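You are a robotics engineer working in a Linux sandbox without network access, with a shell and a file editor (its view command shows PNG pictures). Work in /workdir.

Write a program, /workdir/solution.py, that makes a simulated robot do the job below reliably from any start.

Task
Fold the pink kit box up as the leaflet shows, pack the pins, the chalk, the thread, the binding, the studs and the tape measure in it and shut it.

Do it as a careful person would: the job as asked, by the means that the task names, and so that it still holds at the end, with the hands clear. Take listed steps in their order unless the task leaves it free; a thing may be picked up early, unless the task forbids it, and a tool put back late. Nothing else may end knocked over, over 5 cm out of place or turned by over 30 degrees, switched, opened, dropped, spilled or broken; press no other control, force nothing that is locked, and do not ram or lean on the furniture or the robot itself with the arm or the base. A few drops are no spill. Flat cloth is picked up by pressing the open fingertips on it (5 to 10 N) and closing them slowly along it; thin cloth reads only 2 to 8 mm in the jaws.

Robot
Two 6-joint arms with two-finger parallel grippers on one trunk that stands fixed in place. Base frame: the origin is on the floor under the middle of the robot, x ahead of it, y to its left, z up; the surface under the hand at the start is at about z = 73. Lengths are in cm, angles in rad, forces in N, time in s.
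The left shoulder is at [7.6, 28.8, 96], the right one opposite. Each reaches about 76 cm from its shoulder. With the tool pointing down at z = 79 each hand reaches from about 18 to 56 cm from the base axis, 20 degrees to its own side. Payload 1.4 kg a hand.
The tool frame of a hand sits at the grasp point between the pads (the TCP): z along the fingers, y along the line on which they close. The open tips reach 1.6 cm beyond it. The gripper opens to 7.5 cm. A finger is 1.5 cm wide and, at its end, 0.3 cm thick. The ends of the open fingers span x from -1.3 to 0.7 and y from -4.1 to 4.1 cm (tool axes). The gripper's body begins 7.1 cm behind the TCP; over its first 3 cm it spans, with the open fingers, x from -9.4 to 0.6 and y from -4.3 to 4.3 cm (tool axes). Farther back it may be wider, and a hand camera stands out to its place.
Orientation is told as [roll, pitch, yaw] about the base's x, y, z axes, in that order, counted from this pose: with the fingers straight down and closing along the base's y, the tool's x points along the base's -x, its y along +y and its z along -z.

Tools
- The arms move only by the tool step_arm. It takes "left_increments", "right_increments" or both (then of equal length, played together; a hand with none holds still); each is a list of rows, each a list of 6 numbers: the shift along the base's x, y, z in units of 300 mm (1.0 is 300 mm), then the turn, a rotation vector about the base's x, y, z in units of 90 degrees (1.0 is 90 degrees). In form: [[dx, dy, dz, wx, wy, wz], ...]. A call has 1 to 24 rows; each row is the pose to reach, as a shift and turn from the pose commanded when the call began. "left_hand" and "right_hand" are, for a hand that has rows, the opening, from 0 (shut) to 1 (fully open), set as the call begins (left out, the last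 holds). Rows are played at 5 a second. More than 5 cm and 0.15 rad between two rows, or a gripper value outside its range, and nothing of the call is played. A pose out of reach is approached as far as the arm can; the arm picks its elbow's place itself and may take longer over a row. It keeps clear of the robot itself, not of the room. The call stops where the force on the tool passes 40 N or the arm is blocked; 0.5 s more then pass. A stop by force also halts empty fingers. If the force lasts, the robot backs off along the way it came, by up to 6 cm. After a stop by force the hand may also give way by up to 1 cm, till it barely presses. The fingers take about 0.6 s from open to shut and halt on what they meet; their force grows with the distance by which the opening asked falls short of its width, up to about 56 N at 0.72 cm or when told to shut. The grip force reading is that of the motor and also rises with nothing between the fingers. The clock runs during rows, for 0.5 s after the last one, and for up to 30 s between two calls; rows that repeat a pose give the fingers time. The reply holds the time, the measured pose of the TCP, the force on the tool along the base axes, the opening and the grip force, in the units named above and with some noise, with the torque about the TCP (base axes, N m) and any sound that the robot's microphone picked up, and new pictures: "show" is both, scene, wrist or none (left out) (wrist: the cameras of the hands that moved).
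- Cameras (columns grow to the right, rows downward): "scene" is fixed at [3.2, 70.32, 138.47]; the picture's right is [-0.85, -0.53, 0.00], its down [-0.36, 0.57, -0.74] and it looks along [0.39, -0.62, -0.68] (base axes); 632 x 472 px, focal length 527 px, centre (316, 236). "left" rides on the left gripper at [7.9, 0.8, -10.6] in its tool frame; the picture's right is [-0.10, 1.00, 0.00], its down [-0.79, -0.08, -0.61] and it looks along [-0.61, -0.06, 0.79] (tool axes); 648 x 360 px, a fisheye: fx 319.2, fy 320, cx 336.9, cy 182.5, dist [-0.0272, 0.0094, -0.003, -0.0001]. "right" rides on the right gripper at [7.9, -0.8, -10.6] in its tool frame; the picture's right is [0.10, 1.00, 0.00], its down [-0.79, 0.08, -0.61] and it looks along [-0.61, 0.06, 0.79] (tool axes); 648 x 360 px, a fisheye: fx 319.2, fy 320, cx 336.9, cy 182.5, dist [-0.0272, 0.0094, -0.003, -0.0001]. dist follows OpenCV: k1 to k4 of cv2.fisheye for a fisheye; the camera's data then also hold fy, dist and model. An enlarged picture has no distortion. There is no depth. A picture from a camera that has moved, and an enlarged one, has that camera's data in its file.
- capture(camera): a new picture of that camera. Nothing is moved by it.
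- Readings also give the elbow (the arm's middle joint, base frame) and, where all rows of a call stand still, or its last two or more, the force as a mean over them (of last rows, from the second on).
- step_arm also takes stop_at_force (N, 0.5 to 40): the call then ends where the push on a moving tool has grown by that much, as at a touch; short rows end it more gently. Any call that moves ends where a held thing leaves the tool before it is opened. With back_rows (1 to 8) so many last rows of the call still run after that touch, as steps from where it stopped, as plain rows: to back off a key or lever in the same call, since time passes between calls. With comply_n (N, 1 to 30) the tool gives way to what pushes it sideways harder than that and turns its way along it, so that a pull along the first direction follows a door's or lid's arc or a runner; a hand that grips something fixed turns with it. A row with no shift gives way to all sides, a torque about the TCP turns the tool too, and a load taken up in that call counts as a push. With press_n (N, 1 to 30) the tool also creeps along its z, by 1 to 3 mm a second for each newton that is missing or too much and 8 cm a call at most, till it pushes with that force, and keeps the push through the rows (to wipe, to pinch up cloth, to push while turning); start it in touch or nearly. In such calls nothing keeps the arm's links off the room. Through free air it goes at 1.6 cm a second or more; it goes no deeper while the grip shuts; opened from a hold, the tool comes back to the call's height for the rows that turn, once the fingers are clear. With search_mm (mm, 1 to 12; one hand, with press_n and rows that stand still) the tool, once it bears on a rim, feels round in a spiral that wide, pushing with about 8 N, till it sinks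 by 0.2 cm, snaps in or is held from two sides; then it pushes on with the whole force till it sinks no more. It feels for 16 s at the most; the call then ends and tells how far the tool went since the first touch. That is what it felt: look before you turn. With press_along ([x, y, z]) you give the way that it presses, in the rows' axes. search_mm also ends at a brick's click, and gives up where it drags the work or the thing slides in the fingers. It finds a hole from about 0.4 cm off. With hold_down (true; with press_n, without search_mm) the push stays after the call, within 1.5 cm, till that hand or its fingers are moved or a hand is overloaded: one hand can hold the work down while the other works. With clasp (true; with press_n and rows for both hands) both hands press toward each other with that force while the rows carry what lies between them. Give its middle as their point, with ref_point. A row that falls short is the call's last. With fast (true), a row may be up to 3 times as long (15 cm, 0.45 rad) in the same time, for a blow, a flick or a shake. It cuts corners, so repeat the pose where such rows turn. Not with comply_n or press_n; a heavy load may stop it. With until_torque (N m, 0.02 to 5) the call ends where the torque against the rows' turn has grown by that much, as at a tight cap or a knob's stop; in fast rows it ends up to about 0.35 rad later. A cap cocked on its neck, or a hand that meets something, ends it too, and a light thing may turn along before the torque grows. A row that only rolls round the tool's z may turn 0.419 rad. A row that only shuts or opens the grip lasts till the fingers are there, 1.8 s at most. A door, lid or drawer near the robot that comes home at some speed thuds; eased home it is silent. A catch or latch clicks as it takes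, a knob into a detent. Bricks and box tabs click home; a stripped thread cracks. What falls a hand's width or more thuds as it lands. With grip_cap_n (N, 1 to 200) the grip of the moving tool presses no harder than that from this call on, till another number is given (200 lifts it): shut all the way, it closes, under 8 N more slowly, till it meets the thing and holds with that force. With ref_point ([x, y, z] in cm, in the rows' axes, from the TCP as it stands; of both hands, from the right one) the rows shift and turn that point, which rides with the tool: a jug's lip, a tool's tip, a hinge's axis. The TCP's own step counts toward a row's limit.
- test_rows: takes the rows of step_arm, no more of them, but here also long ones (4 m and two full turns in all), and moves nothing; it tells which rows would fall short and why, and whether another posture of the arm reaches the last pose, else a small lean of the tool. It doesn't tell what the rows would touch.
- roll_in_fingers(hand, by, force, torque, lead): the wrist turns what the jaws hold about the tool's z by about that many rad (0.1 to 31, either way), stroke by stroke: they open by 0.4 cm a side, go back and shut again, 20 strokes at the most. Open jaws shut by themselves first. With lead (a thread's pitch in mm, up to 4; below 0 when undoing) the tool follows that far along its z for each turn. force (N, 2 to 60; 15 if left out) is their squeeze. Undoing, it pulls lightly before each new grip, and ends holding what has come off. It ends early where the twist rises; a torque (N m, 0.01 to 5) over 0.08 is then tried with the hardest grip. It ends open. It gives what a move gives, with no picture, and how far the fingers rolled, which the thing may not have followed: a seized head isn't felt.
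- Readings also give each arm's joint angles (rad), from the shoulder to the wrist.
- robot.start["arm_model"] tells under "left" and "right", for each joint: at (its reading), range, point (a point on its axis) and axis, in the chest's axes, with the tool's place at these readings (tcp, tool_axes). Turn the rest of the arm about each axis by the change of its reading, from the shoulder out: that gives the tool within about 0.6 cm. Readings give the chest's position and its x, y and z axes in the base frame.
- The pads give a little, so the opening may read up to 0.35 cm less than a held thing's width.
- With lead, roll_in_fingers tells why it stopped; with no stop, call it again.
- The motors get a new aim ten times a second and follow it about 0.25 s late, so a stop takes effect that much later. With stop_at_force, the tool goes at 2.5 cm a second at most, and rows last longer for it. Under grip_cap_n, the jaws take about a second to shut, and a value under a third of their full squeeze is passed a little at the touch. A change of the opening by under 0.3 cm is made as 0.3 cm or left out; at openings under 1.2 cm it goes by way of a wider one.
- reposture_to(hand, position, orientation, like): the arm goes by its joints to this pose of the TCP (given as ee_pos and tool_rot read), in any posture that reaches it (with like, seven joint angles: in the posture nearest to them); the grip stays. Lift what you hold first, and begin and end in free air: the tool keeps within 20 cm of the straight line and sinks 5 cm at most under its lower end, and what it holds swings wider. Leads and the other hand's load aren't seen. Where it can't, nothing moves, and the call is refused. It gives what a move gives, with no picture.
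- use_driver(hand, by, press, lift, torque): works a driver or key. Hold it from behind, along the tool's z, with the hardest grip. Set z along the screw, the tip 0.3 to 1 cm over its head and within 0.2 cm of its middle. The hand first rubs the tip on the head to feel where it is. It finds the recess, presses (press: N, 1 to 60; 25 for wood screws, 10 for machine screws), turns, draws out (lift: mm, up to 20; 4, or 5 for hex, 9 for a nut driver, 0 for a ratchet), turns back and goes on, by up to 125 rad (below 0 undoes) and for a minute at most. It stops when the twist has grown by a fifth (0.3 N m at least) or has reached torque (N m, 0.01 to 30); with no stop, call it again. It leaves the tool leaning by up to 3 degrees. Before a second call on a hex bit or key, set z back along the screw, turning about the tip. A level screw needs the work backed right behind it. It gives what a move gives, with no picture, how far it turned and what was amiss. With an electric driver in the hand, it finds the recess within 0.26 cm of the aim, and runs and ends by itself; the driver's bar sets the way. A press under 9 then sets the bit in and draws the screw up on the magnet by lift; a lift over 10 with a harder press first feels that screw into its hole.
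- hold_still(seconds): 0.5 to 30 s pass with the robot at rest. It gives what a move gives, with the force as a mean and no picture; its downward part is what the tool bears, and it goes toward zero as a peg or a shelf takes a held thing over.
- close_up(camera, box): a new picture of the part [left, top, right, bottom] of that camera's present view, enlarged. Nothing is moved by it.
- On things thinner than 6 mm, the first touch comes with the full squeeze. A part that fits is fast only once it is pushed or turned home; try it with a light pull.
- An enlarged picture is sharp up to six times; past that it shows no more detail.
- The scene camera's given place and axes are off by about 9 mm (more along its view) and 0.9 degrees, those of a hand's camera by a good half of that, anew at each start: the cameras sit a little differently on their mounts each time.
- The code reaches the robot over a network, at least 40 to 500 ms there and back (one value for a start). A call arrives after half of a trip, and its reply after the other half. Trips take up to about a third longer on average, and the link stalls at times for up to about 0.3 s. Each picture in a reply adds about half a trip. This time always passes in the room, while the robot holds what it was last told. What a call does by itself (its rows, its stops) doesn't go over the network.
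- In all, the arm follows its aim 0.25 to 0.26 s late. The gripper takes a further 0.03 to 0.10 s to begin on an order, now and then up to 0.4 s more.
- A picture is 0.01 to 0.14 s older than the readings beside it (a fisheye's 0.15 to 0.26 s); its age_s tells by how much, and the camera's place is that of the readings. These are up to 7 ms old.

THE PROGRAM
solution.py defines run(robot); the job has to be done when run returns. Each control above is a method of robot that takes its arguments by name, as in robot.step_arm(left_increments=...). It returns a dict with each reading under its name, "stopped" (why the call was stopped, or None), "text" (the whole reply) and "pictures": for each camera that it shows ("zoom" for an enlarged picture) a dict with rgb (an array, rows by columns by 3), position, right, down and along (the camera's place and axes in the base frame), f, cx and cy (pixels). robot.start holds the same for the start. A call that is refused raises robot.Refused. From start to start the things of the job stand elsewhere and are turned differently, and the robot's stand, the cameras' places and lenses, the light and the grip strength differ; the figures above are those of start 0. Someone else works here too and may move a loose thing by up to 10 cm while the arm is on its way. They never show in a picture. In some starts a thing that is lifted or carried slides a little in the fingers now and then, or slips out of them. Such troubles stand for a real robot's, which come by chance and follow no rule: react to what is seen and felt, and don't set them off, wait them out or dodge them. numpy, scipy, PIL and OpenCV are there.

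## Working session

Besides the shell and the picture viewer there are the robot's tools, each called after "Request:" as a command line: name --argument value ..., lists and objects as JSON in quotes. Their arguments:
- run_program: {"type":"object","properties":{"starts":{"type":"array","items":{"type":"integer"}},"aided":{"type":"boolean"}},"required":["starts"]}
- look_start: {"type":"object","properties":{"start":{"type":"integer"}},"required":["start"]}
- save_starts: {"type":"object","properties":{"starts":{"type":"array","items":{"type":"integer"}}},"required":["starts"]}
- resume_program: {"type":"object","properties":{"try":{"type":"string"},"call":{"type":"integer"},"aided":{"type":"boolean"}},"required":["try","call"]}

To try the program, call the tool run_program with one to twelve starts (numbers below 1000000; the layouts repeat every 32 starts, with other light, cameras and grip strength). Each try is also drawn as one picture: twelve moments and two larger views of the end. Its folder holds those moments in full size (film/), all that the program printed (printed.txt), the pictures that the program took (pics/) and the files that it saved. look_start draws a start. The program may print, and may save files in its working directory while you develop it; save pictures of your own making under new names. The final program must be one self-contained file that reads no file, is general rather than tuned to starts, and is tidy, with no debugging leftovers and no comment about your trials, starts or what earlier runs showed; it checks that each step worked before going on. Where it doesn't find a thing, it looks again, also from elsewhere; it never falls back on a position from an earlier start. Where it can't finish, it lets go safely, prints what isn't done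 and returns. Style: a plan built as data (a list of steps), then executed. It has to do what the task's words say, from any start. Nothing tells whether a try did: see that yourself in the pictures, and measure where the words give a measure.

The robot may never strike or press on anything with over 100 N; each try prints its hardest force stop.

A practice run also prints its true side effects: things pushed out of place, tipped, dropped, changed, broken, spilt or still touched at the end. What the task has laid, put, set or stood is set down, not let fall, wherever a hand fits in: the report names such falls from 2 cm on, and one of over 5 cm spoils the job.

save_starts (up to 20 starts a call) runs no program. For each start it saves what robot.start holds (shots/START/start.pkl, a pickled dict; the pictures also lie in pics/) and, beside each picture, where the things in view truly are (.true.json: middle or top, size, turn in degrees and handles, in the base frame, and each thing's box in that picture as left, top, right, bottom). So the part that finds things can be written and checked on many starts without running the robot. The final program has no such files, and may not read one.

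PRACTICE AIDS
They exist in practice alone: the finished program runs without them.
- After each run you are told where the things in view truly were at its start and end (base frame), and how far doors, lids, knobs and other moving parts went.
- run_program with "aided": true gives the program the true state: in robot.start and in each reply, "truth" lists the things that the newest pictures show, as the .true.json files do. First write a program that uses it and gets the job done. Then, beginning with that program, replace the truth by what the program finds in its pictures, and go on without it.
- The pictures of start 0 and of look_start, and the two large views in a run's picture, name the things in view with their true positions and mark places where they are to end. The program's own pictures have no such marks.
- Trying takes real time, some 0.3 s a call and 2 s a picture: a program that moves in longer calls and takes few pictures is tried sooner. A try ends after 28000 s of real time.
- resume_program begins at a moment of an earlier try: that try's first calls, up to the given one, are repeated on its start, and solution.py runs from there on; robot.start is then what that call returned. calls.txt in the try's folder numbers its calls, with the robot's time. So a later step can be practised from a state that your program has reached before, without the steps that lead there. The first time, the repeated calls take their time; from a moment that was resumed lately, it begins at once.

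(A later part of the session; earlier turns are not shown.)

```bash
cd /workdir; for f in e14 e16 e17 e18 e19 e20 e21 e22 e23 e24 e25 e26 e27 e28 e29; do echo "## $f"; cat dev/$f.py; done; cat dev/go.sh dev/res.py dev/tile.py; cat src/t_room.py
```

```text
## e14
def main(g):
    g.go('right',[25,-38,100.],DOWN)
    k=flap(g,'left',(-10.65,0),(-1,0),4.82,'left side',146); dwell(g,25); carry(g,k,146,(40,16),-115,85)
    k=flap(g,'left',(10.65,0),(1,0),4.82,'right side',146); dwell(g,25); carry(g,k,146,(38,27),-175,85)
    holder(g,'right',(0,18),60,25,0)
    ear(g,'left',1,-1,now(g,'right side')); ear(g,'left',-1,-1,now(g,'left side'))
    unhold(g); g.zoom([38,30,75],45,'z0')
## e16
import re
def main(g):
    rng=np.random.default_rng(0)
    g.go('right',[25,-38,102.],DOWN)
    p0,R0=g.cmd['left']; out=[]
    for i in range(420):
        while True:
            tilt=rng.uniform(0,55); R=leaning(rng.uniform(-180,180),tilt,rng.uniform(-180,180))
            y=rng.uniform(-12,52); z=rng.uniform(74.5,90) if i%3 else rng.uniform(74.5,78)
            xs=[x for x in np.arange(44,10,-1.) if margin('left',np.array([x,y,z]),R)>.08]
            if len(xs)>=10 and xs[0]-xs[-1]==len(xs)-1 and xs[-1]<28: break
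        xs=xs[-22:]
        rows=[[float(v) for v in np.r_[(np.array([x,y,z])-p0)/30,rv(R@R0.T)/(np.pi/2)]] for x in xs]
        try: r=g.r.test_rows(left_increments=rows)
        except g.r.Refused as e: print(e); continue
        out.append((xs,y,z,R,r['text']))
    pickle.dump(out,open('samples.pkl','wb')); print(len(out))
## e17
# 101 200.9 s capture
# log time 200.8
CMD= {'left': ([26.0541, 26.337, 82.5099], [[-0.070755, 0.992404, 0.100639], [0.982379, 0.086824, -0.165507], [-0.172987, 0.087156, -0.98106]]), 'right': ([25.0, -38.0, 100.0], [[-1.0, -0.0, 0.0], [0.0, 1.0, 0.0], [0.0, 0.0, -1.0]])}
def main(g):
    wake(g,CMD); g.truth['left side']=dict(now=80)
    hold_at(g,'right',(0,13),16,[(np.array([29,31,77.]),DOWN),(np.array([46,32,77.]),DOWN)])
    ear(g,'left',1,-1,86); ear(g,'left',-1,-1,80)
    unhold(g); print('EARS DONE',g.last['time'])
    k=flap(g,'left',(0,-13.64),(0,-1),4.62,'inner wall+wall top',50,d=.4,off=3.6); print('GRABBED',g.last['time'])
    o=k.o-k.out*5.48; hold_at(g,'right',(0,4.5),18,[(o+[0,0,8],k.R0(-10)),(o-k.out*1.7+[0,0,3],k.R0(0))]); print('HELD',g.last['time'])
    raise_front(g,k); roll_over(g,k); unhold(g)
## e18
def main(g):
    g.go('left',[30,48,96.],DOWN)
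    cam=g.r.start['pictures']['scene']; out=[]
    p=np.array([40,-8,86.]); v=unit(p+[0,0,4]-cam['position']); hz=unit([v[0],v[1],0]); dn=unit(-Z+v*v[2])
    for name,x,w in(('side',np.cross(dn,v),0),('front0',v,0),('front1',v,1)):
        R=frame(dn,x)
        if margin('right',p,R)<0.02: R=frame(dn,-x)
        if margin('right',p,R)<0.02: print(name,'no',ik('right',p,R)); continue
        fly(g,'right',(p,R),w); g.go('right',hold=4)
        z=g.zoom(p-6*R[:,2]-2*R[:,0],30,'z'+name); out.append((name,{k:v for k,v in z.items()},g.pose('right')))
    pickle.dump(out,open('sil.pkl','wb'))
## e19
# 169 349.0 s capture
# log time 348.9
CMD= {'left': ([34.2924, 42.784, 75.3046], [[-0.990686, -0.094091, 0.098429], [-0.134455, 0.790216, -0.597897], [-0.021524, -0.605562, -0.795507]]), 'right': ([38.4189, 13.7495, 83.8455], [[-0.836516, 0.482963, 0.258819], [0.5, 0.866025, 0.0], [-0.224144, 0.12941, -0.965926]])}
TRUTH= {'pink kit box': {'centre': [39.2, 25.3, 73.1], 'yaw': -171.0, 'tilt': 0}, 'pins': {'centre': [40.3, -15.1, 74.8], 'yaw': -32.0, 'tilt': 0}, 'inside': {'yaw': -171.0}, 'chalk': {'centre': [42.8, -28.0, 74.7], 'yaw': -42.0, 'tilt': 0}, 'thread': {'centre': [29.7, -29.7, 74.8], 'yaw': -28.0, 'tilt': 0}, 'binding': {'centre': [37.5, -35.3, 74.8], 'yaw': -39.0, 'tilt': 0}, 'studs': {'centre': [48.1, -20.7, 74.8], 'yaw': -36.0, 'tilt': 0}, 'tape measure': {'centre': [35.2, -22.5, 74.8], 'yaw': -36.0, 'tilt': 0}, 'right side': {'centre': [26.9, 25.8, 75.6], 'now': 86.4}, 'right front ear': {'centre': [30.2, 31.7, 75.7], 'now': 90.1}, 'right back ear': {'centre': [29.9, 13.1, 75.5], 'now': -7.9}, 'front wall': {'centre': [37.5, 35.7, 73.1], 'now': -0.0}, 'back wall': {'centre': [41.0, 14.9, 73.2], 'now': -0.0}, 'wall top': {'centre': [37.1, 38.4, 73.2], 'now': 6.7}, 'inner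 wall': {'centre': [36.7, 40.4, 74.9], 'now': 38.4}, 'right lid wing': {'centre': [27.4, 4.9, 73.2], 'now': 0.1}, 'left side': {'centre': [48.8, 27.7, 75.6], 'now': 78.4}, 'lid': {'centre': [42.6, 5.0, 73.1], 'now': 0.0}, 'left back ear': {'centre': [51.5, 17.3, 75.5], 'now': -5.5}, 'left lid wing': {'centre': [51.4, 6.8, 73.2], 'now': 0.2}, 'left front ear': {'centre': [45.8, 34.4, 75.8], 'now': 88.0}}
def main(g):
    g.truth={**TRUTH,**g.truth}; wake(g,CMD)
    c,B=g.box(); c[2]=73; out=B@[0,-1,0]; k=Crease('left',c+B@[0,-13.64,0]+2.16*np.cross(Z,out),out,1,0)
    p,R=g.pose('left'); k.r=np.linalg.norm(p+1.6*R[:,2]-k.o); print('r',k.r)
    o=k.o-k.out*5.48; hold_at(g,'right',(0,4.5),18,[(o+[0,0,8],k.R0(-10)),(o-k.out*1.7+[0,0,3],k.R0(0))]); state(g,'HELD','right')
    raise_front(g,k); roll_over(g,k); unhold(g)
## e20
def main(g):
    begin(g); g.only=('wall','side')
    c,B=g.box(); c[2]=73; out=B@[0,-1,0]; k=Crease('left',c+B@[0,-8.16,0]+5*np.cross(Z,out),out,1,0)
    roll_over(g,k)
    p,R=g.pose('right'); g.held='right',p,R,p; unhold(g); state(g,'end')
## e21
def main(g):
    begin(g); g.only=('back ear','lid','back wall')
    ear(g,'left',1,1,89,r=4.0,hold=(-7,30)); ear(g,'left',-1,1,89,r=4.0,hold=(7,30))
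    fly(g,'right',(np.array([28,-30,92.]),DOWN))
    slide(g,'left',(10.65,3),(1,0),(56,27),-265,89)
    for s,n in((-1,'left'),(1,'right')):
        k=flap(g,'left',(s*10.2,22),(s,0),4.0,n+' lid wing',157,d=1.0); dwell(g,20); state(g,'dwelt'); drop(g,k,157,92,4.0)
## e22
def main(g):
    rng=np.random.default_rng(0); out=[]
    inc=lambda h,p,R:[float(v) for v in np.r_[(p-g.cmd[h][0])/30,rv(R@g.cmd[h][1].T)/(np.pi/2)]]
    while len(out)<500:
        pr=np.array([rng.uniform(24,50),rng.uniform(-5,20),rng.uniform(75,88)]); Rr=leaning(rng.uniform(-180,180),rng.uniform(0,50),rng.uniform(-180,180))
        if ease('right',pr,Rr)<.1: continue
        R=leaning(rng.uniform(-180,180),rng.uniform(0,50),rng.uniform(-180,180)); d=rot(Z,rng.uniform(40,170))@[1,0,0]; dz=rng.uniform(-4,6)
        ps=[pr+d*s+Z*dz for s in np.arange(26,2,-1.)]; ps=[p for p in ps if p[2]>74.5 and ease('left',p,R)>.08]
        if len(ps)<20 or np.linalg.norm(ps[0]-ps[-1])>len(ps)-.5: continue
        try: r=g.r.test_rows(left_increments=[inc('left',p,R) for p in ps],right_increments=[inc('right',pr,Rr)]*len(ps))
        except g.r.Refused as e: print(e); continue
        out.append((ps,R,pr,Rr,r['text']))
    pickle.dump(out,open('samples.pkl','wb')); print(len(out)); print(out[0][-1][:500])
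## e23
def main(g):
    begin(g); g.only=('lid','back wall')
    slide(g,'left',(-10.65,-1),(-1,0),(37,14),0,89)
    k=flap(g,'left',(0,28.22),(0,1),3.92,'lid flap',158,d=1.0,off=3.5); dwell(g,25); state(g,'dwelt'); drop(g,k,158,94,3.92)
    g.zoom([37,25,75],45,'z0')
## e24
def main(g):
    begin(g); g.only=('lid','back wall')
    slide(g,'left',(0,-7.85),(0,-1),(30,7),-12); fly(g,'left',(np.array([30,35,90.]),DOWN))
    for n in SLOTS: pack(g,n)
    g.zoom([37,14,76],30,'z0')
    wallgrip(g,'right',(2,-7.85),(0,-1),(0,),r=2.4,F=5); state(g,'holder','right')
    k=lift(g,'left'); push(g,k,max(25,now(g,'lid')+now(g,'back wall')))
## e25
def main(g):
    begin(g); g.only=('lid','back wall')
    c,B=g.box(); c[2]=73; at=c+B@[-.4,-2.8,2.1]; j=Crease('right',at,B@[0,-1,0],-1,0); R=j.R0(28); p=at-1.6*R[:,2]
    g.move(right=[(p+6*Z,R)],grips={'right':0}); g.move(right=[(p+1.2*Z,R)]); g.move(right=[(p+.2*Z,R),lean('right',p,R,at,[0,0,-10])],step=.6,hold=1); g.held='right',p,R,at
    k=lift(g,'left',56,0,90); push(g,k,16)
## e26
def main(g):
    begin(g); g.only=('lid','back wall','wall top')
    p,R=g.cmd['left']; q=g.pose('left')[0]
    for T in(30,90,240):
        for i in range(T//30): dwell(g,30)
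        state(g,'held%d'%T,'left')
        g.move(left=[(q+[0,1,7],R)],step=1.5,hold=2); state(g,'up','left'); dwell(g,5); state(g,'later','left')
        if T==30: g.zoom([30,8,80],32,'z1')
        g.move(left=[(q+[0,0,1],R),(p,R)],step=.7,hold=2)
## e27
def main(g):
    begin(g); g.only=('lid','back wall','wall top')
    slide(g,'left',(-10.65,-1),(-1,0),(37,14),0,89)
    k=flap(g,'left',(0,28.22),(0,1),3.92,'lid flap',102,d=1.0,off=3.5); dwell(g,20); state(g,'dwelt'); drop(g,k,102,62,3.92)
    slide(g,'left',(10.65,-1),(1,0),(30.5,8.2),-12); fly(g,'left',(np.array([30,35,90.]),DOWN))
    for n in SLOTS: pack(g,n)
    state(g,'PACKED')
    c,B=g.box(); c[2]=73; at=c+B@[-.4,-2.8,2.1]; j=Crease('right',at,B@[0,-1,0],-1,0); R=j.R0(28); p=at-1.6*R[:,2]
    g.move(right=[(p+6*Z,R)],grips={'right':0}); g.move(right=[(p+1.2*Z,R)]); g.move(right=[(p+.2*Z,R),lean('right',p,R,at,[0,0,-10])],step=.6,hold=1); g.held='right',p,R,at
    k=lift(g,'left',66,0,62); push(g,k,20); tuck(g)
## e28
def main(g):
    begin(g); g.only=('lid','back wall')
    c,B=g.box(); c[2]=73
    tuck(g,Crease('left',c,B@[0,1,0],1,0),Crease('right',c+B@[4,-8.31,0],B@[0,-1,0],-1,0))
## e29
def main(g):
    rng=np.random.default_rng(1); out=[]; g.note(g.r.capture(camera='scene')); c,B=g.box()
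    for h,o,park in(('left','right',[25,-38,98.]),('right','left',[22,52,98.])):
        fly(g,o,(np.array(park),DOWN)); n=0
        while n<(34 if h=='left' else 22):
            R=leaning(rng.uniform(0,360),rng.choice([0,10,25,40,50]),rng.uniform(-180,180)); p=c+B@[rng.uniform(-14,14),rng.uniform(-14,26),0]; p[2]=rng.uniform(81,90)
            if ease(h,p,R)<.1 or (balls(h,p,R)[:,2]-SPH[:,3]).min()<78 or p[0]>54 or apart((h,(p,R)),(o,g.cmd[o]))<8: continue
            C=p+R@[7.9,0,-10.6]; a=R@[-.61,0,.79]; q=B.T@(C+a*(C[2]-73)/max(.01,-a[2])-c)
            if abs(q[0])>14 or not -14<q[1]<26: continue
            try: fly(g,h,(p,R),floor=78)
            except Quit: continue
            r=g.move(**{h:[(p,R)]},hold=1,show='wrist'); n+=1
            out.append(dict(h=h,cmd=(p,R),r={k:v for k,v in r.items() if k not in('text','truth')})); pickle.dump((out,c,B,g.r.start['arm_model']),open('cal.pkl','wb'))
    print(len(out),out[0]['r'].keys(),out[0]['r']['pictures']['left'].keys())
#!/bin/bash
# go.sh RUN CALL body.py : builds a resume experiment
cd /workdir; (python3 dev/res.py $1 $2; echo "def begin(g): g.truth={**TRUTH,**g.truth}; wake(g,CMD)"; cat dev/$3) > dev/_e.py; dev/mk.sh _e.py; python3 dev/dry.py $1 $2 | grep -i "limit\|quit\|error\|no way\|margin\|holder\|cpu" | cut -c1-200
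# usage: res.py RUN CALL -> prints python snippet with the commanded poses and last truth at that call
import sys,glob,pickle,re,numpy as np
d=glob.glob('/workdir/runs/'+sys.argv[1]+'*')[0]; n=int(sys.argv[2])
L=open(d+'/calls.txt').read().split('\n'); l=[x for x in L if re.match(r'\s*%d\b'%n,x)][0]; print('#',l[:100])
t=float(re.search(r'([\d.]+) s',l).group(1)) if re.search(r'([\d.]+) s',l) else None
log=pickle.load(open(d+'/log.pkl','rb')); e=[x for x in log if x[1]['time']<=t+.11][-1]
print('# log time',e[1]['time']); print('CMD=',{h:(np.round(p,4).tolist(),np.round(R,6).tolist()) for h,(p,R) in e[0].items()})
if len(e)>2: print('TRUTH=',{k:{a:b for a,b in v.items() if a in('centre','yaw','tilt','now')} for k,v in e[2].items() if 'goal' not in k})
import sys,glob
from PIL import Image,ImageDraw
d=sorted(glob.glob('/workdir/runs/*'))[-1] if len(sys.argv)<2 or sys.argv[1]=='-' else glob.glob('/workdir/runs/'+sys.argv[1]+'*')[0]
pat=sys.argv[2] if len(sys.argv)>2 else 'z*.png'
cols=int(sys.argv[3]) if len(sys.argv)>3 else 3
w=int(sys.argv[4]) if len(sys.argv)>4 else 500
fs=sorted(glob.glob(d+'/'+pat))
if len(sys.argv)>5: fs=eval('fs['+sys.argv[5]+']')
ims=[Image.open(f) for f in fs]
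ims=[i.resize((w,int(i.height*w/i.width))) for i in ims]
h=max(i.height for i in ims)
W=Image.new('RGB',(cols*w,h*((len(ims)+cols-1)//cols)))
for i,m in enumerate(ims):
    ImageDraw.Draw(m).text((3,3),fs[i].split('/')[-1][:-4],fill=(0,255,0))
    W.paste(m,((i%cols)*w,(i//cols)*h))
W.save('/tmp/a.png'); print(d,len(fs))
import pickle,time,sys,json
exec(''.join(open(f'/workdir/src/{f}.py').read() for f in('a_base','b_box','c_eye','d_belief','e_room')))
np.set_printoptions(precision=1,suppress=True,linewidth=200)
def tool(r,h): return pose(r[h+'_ee_pos'],Rotation.from_euler('xyz',r[h+'_tool_rot']).as_matrix()@FINGERS_DOWN)
ims=[]; OUT={}
for s in range(32):
    t0=time.time(); st=pickle.load(open(f'/workdir/shots/{s}/start.pkl','rb')); tr={}
    for c in('scene','left','right'): tr.update({t['name']:t for t in json.load(open(f'/workdir/shots/{s}/pics/000_{c}.true.json'))['things']})
    b=Belief(); V={c:View.of(c,st['pictures'][c]) for c in('scene','left','right')}; T={h:tool(st,h) for h in HANDS}; T['scene']=None
    hid={c:np.any([V[c].cover(arm_balls(h,T[h]),ARM_RADII+1) for h in HANDS if h!=c],0) for c in V}; I={c:np.where(hid[c],np.nan,pinkness(V[c].rgb)) for c in V}
    for h in HANDS: b.see_fingers(V[h],T[h])
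    res=[]
    for sp in likely_spots(V['scene'],I['scene'],b.angles,np.array([40,15.])):
        c=b.copy(); c.expect_spot(sp); g=c.see_box(V['scene'],None,I['scene']); res.append((2*g[0]-g[1],g,c))
    res.sort(key=lambda r:-r[0]); b=res[0][2]; G=[b.see_box(V[h],T[h],I[h]) for h in HANDS]; e=b.spot-[*tr['pink kit box']['centre'][:2],tr['pink kit box']['yaw']]; e[2]=wrap(e[2])
    W={c:b.true_view(V[c],T[c]) for c in V}; txt=''; places=[]
    for n,th in THINGS.items():
        f=sorted(sum((find_thing(W[c],th,lambda p:.9) for c in V),[]),key=lambda f:f[0])
        if n in tr: places.append(tr[n]['centre'][:2])
        elif f: places.append(f[0][1][:2])
        if f and n in tr: txt+=f" {f[0][0]:.2f}/{norm(f[0][1][:2]-tr[n]['centre'][:2]):.1f}"+('' if th.round else f"/{wrap(2*(f[0][1][2]-tr[n]['yaw']))/2:.0f}")
        else: txt+=' ?' if f else ' --'
    print(s,[r[1] for r in res[:2]],G,e,txt,round(time.time()-t0,1))
    R=Room([(W[c],hid[c]) for c in V],b.frames(),np.array(places)); OUT[s]=b.spot,R.__dict__,np.array(places),tr
    u=W['scene'].project(PLANE).astype('f4'); im=cv2.remap(V['scene'].rgb,u[...,0],u[...,1],cv2.INTER_LINEAR)
    im[R.to_tall<0]=im[R.to_tall<0]//2+(100,0,0); im[abs(R.to_edge)<.6]=0,0,255; im[abs(R.to_board)<.6]=0,255,0; im=im[::-1,::-1].copy(); cv2.putText(im,str(s),(5,20),0,.7,(0,255,0),2); ims.append(im)
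ims+=[0*ims[0]]*3
cv2.imwrite('/tmp/a.png',np.vstack([np.hstack(ims[i:i+5]) for i in range(0,35,5)])[...,::-1]); pickle.dump(OUT,open('/tmp/rooms.pkl','wb'))
```

View /workdir/start0/pics/000_scene.png

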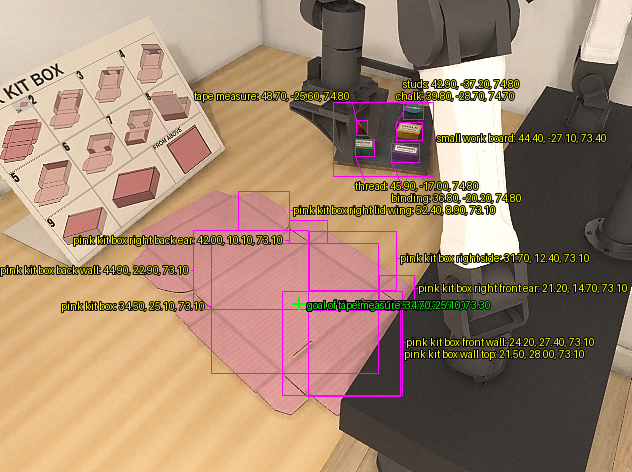

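```bash
cd /workdir; python3 src/t_room.py | cut -c1-150; ls runs/063*; head -c 1500 runs/063*/printed.txt; tail -5 runs/063*/calls.txt
```

```text
0 [(221, 230), (70, 229)] [(213, 219), (146, 155)] [0.3 0.2 0.3]  0.63/0.4/-57 0.24/0.6/-3 0.37/0.3/-1 0.16/0.4/-2 0.19/0.2 0.18/0.3 2.1
1 [(199, 209), (97, 208)] [(219, 247), (220, 230)] [-0.8 -0.4 -0. ]  0.08/0.8/-0 0.26/0.8/0 0.20/0.9/-0 0.12/0.8/1 0.05/0.7 0.14/0.8 2.2
2 [(219, 240), (124, 228)] [(151, 159), (66, 68)] [ 1.  -0.5  0.8]  0.68/2.4/-42 0.41/1.6/11 0.13/1.3/1 0.22/1.4/2 0.07/1.5 0.07/1.1 2.0
3 [(279, 291), (134, 315)] [(168, 182), (237, 252)] [ 0.6 -0.2  0. ]  0.08/0.9/1 0.22/1.0/-1 0.26/1.0/-1 0.13/0.9/1 0.12/1.2 0.09/0.7 2.1
4 [(282, 297), (134, 304)] [(169, 177), (80, 86)] [ 0.8  0.4 -1.2]  0.08/0.6/-2 0.36/1.3/-14 0.45/0.5/-40 0.25/0.8/-15 0.10/0.7 0.06/0.7 2.1
5 [(288, 300), (114, 308)] [(130, 144), (180, 191)] [ 0.6 -0.1 -0.3]  1.25/0.8/-8 0.13/0.5/-2 0.12/0.7/2 0.12/0.6/-0 0.19/0.6 0.05/0.9 2.0
6 [(316, 332), (312, 327)] [(233, 248), (133, 140)] [ 0.1 -0.8  1. ]  0.19/1.3/3 0.20/1.1/1 0.15/0.9/3 0.09/1.1/0 0.05/1.4 0.03/1.0 2.1
7 [(241, 275), (109, 290)] [(166, 179), (142, 152)] [-0.1  0.2  0.1]  0.13/0.1/2 0.45/0.7/-89 0.19/0.3/0 0.13/0.3/1 0.15/0.4 0.13/0.0 2.1
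8 [(197, 206), (94, 214)] [(122, 139), (136, 148)] [0.7 0.4 0.4]  0.46/0.8/1 0.15/0.9/1 0.57/1.5/3 0.25/1.0/1 0.08/0.9 0.11/1.0 2.0
9 [(260, 280), (96, 284)] [(203, 219), (151, 165)] [0.1 1.  0. ]  0.16/1.1/1 0.47/0.9/2 0.13/1.0/-1 0.22/0.9/-1 0.16/1.0 0.16/1.2 2.1
10 [(276, 291), (106, 286)] [(177, 188), (113, 127)] [1.  0.1 0.4]  0.17/1.1/-0 0.42/1.5/7 0.12/1.2/-0 0.10/1.5/0 0.19/2.2 0.10/1.4 2.1
11 [(298, 312), (297, 312)] [(214, 230), (143, 163)] [-0.  -0.4 -0.1]  0.14/0.4/-1 0.26/0.2/1 0.11/0.3/-0 0.16/0.3/-2 0.61/1.1 0.09/0.4 2.0
12 [(259, 275), (112, 280)] [(243, 261), (155, 162)] [ 1.5 -1.4  0.1]  0.44/1.2/-4 0.16/1.8/-1 0.14/2.0/3 0.34/2.2/-5 0.14/1.9 0.10/2.1 2.0
13 [(338, 351), (337, 350)] [(229, 247), (128, 140)] [0.8 0.3 0.9]  0.33/1.4/4 0.60/2.1/17 0.23/1.5/-1 0.09/1.4/-0 0.39/1.9 0.08/1.4 2.1
14 [(292, 301), (131, 312)] [(168, 216), (218, 234)] [-0.  -0.1 -0.5]  0.69/2.4/6 0.43/0.8/9 0.08/0.3/0 0.16/0.2/-0 0.32/0.3 0.13/0.2 2.2
15 [(298, 307), (116, 304)] [(269, 303), (212, 227)] [ 0.7 -0.3 -0.1]  0.37/1.1/-10 0.14/0.6/-1 0.14/0.8/0 0.10/0.7/-0 0.14/0.9 0.07/0.8 2.2
16 [(285, 313), (117, 301)] [(210, 222), (158, 171)] [-0.5  0.3  0.4]  0.10/0.2/2 0.25/0.5/-1 0.40/1.2/20 0.13/0.4/-1 0.30/0.4 0.12/0.1 2.2
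17 [(237, 241), (131, 212)] [(186, 202), (125, 139)] [-1.1  0.1  0.3]  0.17/1.0/0 0.20/0.9/0 0.22/0.9/-1 0.18/1.0/0 0.20/1.0 0.17/1.0 2.1
18 [(262, 282), (93, 282)] [(168, 183), (172, 195)] [ 0.  -0.4 -0.5]  0.43/0.9/-5 0.45/0.4/-2 0.16/0.3/3 0.13/0.4/1 0.24/0.5 0.11/0.3 2.1
19 [(351, 364), (348, 360)] [(177, 188), (115, 133)] [-1.   0.7 -1.1]  0.12/1.5/0 0.56/2.2/84 0.27/1.6/5 0.42/1.6/-11 0.13/1.2 0.17/1.4 2.0
20 [(307, 325), (96, 301)] [(183, 202), (142, 152)] [ 0.9 -0.1 -0.1]  0.23/1.3/-1 0.60/1.1/-3 0.12/1.1/-2 0.13/1.0/-2 0.28/1.0 0.11/1.3 2.0
21 [(344, 361), (333, 357)] [(227, 238), (140, 147)] [0.3 0.1 0.2]  0.17/0.5/1 0.12/0.4/0 0.19/0.3/-1 0.19/0.5/-1 0.12/0.5 0.12/0.5 2.2
22 [(266, 280), (266, 280)] [(241, 263), (199, 203)] [ 0.5 -0.3 -0. ]  0.17/0.5/-2 0.14/0.2/-2 0.47/1.2/64 0.16/0.3/-1 0.08/0.4 0.10/0.5 2.4
23 [(281, 298), (117, 320)] [(207, 220), (153, 165)] [-0.3 -0.5  0. ]  0.19/0.3/-3 0.11/0.4/-1 0.11/0.6/-0 0.35/0.7/1 0.11/0.4 0.13/0.6 2.4
24 [(357, 371), (137, 377)] [(246, 265), (140, 150)] [-0.   0.5  0.4]  0.08/0.5/-1 0.25/0.8/1 0.20/0.7/-0 0.14/0.7/-1 0.24/0.5 0.13/0.7 2.4
25 [(252, 270), (127, 300)] [(305, 312), (235, 242)] [ 0.5 -0.   0.1]  0.36/0.8/6 0.48/0.6/4 0.13/0.5/-1 0.18/0.6/1 0.21/0.7 0.12/0.5 2.3
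26 [(215, 223), (95, 224)] [(189, 196), (201, 222)] [ 0.2  0.1 -0.2]  0.24/0.4/1 0.23/0.4/0 0.15/0.3/-2 0.11/0.2/0 0.07/0.4 0.12/0.4 2.3
27 [(373, 389), (372, 389)] [(159, 176), (176, 179)] [ 1.2 -0.7  0.2]  0.09/2.0/-2 0.45/2.3/-89 0.11/1.6/0 0.10/1.7/1 0.37/1.7 0.08/1.8 2.4
28 [(239, 279), (82, 280)] [(139, 149), (108, 120)] [-0.9 -0.9  1. ]  0.38/1.2/-6 0.23/0.8/4 0.11/0.9/0 0.31/1.3/-2 0.21/0.5 0.08/1.2 2.3
29 [(210, 219), (82, 223)] [(163, 170), (159, 168)] [0.5 0.1 0.2]  0.45/1.2/9 0.13/1.1/1 0.10/0.9/1 0.07/1.0/2 0.21/1.3 0.06/1.0 2.3
30 [(329, 348), (329, 348)] [(141, 154), (142, 159)] [-0.7 -0.7 -0.2]  0.25/0.6/3 0.25/1.1/1 0.37/0.7/7 0.57/1.2/-2 0.11/0.6 0.10/0.7 2.3
31 [(238, 247), (185, 243)] [(170, 181), (119, 135)] [-0.5  0.  -0.3]  1.36/6.0/-0 0.18/0.3/2 0.24/0.3/2 0.52/0.4/3 0.09/0.5 0.11/0.6 2.2
calls.txt
film
film.png
log.pkl
pics
printed.txt
solution.py
z1.png
z2.png
z367.png
z379.png
z4.png
wake [array([ 0.08,  0.08, -0.06]), array([ 0.06,  0.08, -0.11])]
1060.1 135 lF[2.8 2.8 1.9] w=7.5 [30.9, 7.7, 73.1] -11.0 0 bw=91 rlw=93 l=32 llw=93? lf=57?
1062.4 153 lF[2.8 0.5 2.6] w=7.5 [30.9, 7.7, 73.1] -11.0 0 bw=90 rlw=93 l=52 llw=93? lf=57
1062.4 L u=2.52 v=8.27 t=-40 w=7.5 G=0.1 Fo=1.0 Fz=2.6 | [30.9, 7.7] -11.0 bw=90 rlw=93 l=52 llw=93? lf=57
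1065.4 free lF[2.5 0.5 1.7] w=7.5 [30.9, 7.7, 73.1] -11.0 0 bw=90 rlw=93 l=52 llw=93 lf=57
1069.3 captured rF[-1.8 -1.   1.9] w=7.5 [30.9, 7.7, 73.1] -11.0 0 bw=90 rlw=93? l=66 llw=93 lf=57
    e [ 0.01  0.21 -0.31] [-0.48 -0.43  0.12]
1071.9 fold 66 50 w5.58 u=3.47 v=10.60 t=-6 w=5.6 G=0.3 Fo=2.8 Fz=0.8 | [30.9, 7.7] -11.0 bw=90 rlw=93? l=65 llw=93 lf=57
1071.9  lF[1.3 0.9 0.9] w=7.5 [30.9, 7.7, 73.1] -11.0 0 bw=90 rlw=93? l=65 llw=93 lf=57
    e [0.01 0.42 0.38] [ 1.69 -0.08 -0.22]
1073.5 fold 66 64 w5.01 u=3.65 v=9.80 t=-11 w=5.01 G=0.8 Fo=-2.0 Fz=0.4 | [30.9, 7.7] -11.0 bw=88 rlw=93? l=70 llw=93 lf=64
1073.5  lF[2.  1.2 0.4] w=7.5 [30.9, 7.7, 73.1] -11.0 0 bw=88 rlw=93? l=70 llw=93 lf=64
    e [0.08 0.04 0.21] [ 0.61  0.08 -0.09]
1075.1 fold 66 78 w4.23 u=3.03 v=10.10 t=-17 w=4.22 G=0.3 Fo=-2.4 Fz=-0.1 | [30.9, 7.7] -11.0 bw=85 rlw=93? l=74 llw=93 lf=68
1075.1  lF[1.4 0.2 0.7] w=7.5 [30.9, 7.7, 73.1] -11.0 0 bw=85 rlw=93? l=74 llw=93 lf=68
    e [0.35 0.52 0.25] [ 1.32 -0.87  0.07]
1076.8 fold 66 92 w3.55 u=3.14 v=10.28 t=-20 w=3.53 G=0.7 Fo=-0.4 Fz=1.5 | [30.9, 7.7] -11.0 bw=85 rlw=93? l=74 llw=93 lf=71
1076.8  lF[ 1.6 -0611 1165.3 s capture
612 1165.4 s capture
613 1165.5 s capture
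614 1165.7 s capture
615 1165.8 s close_up
```

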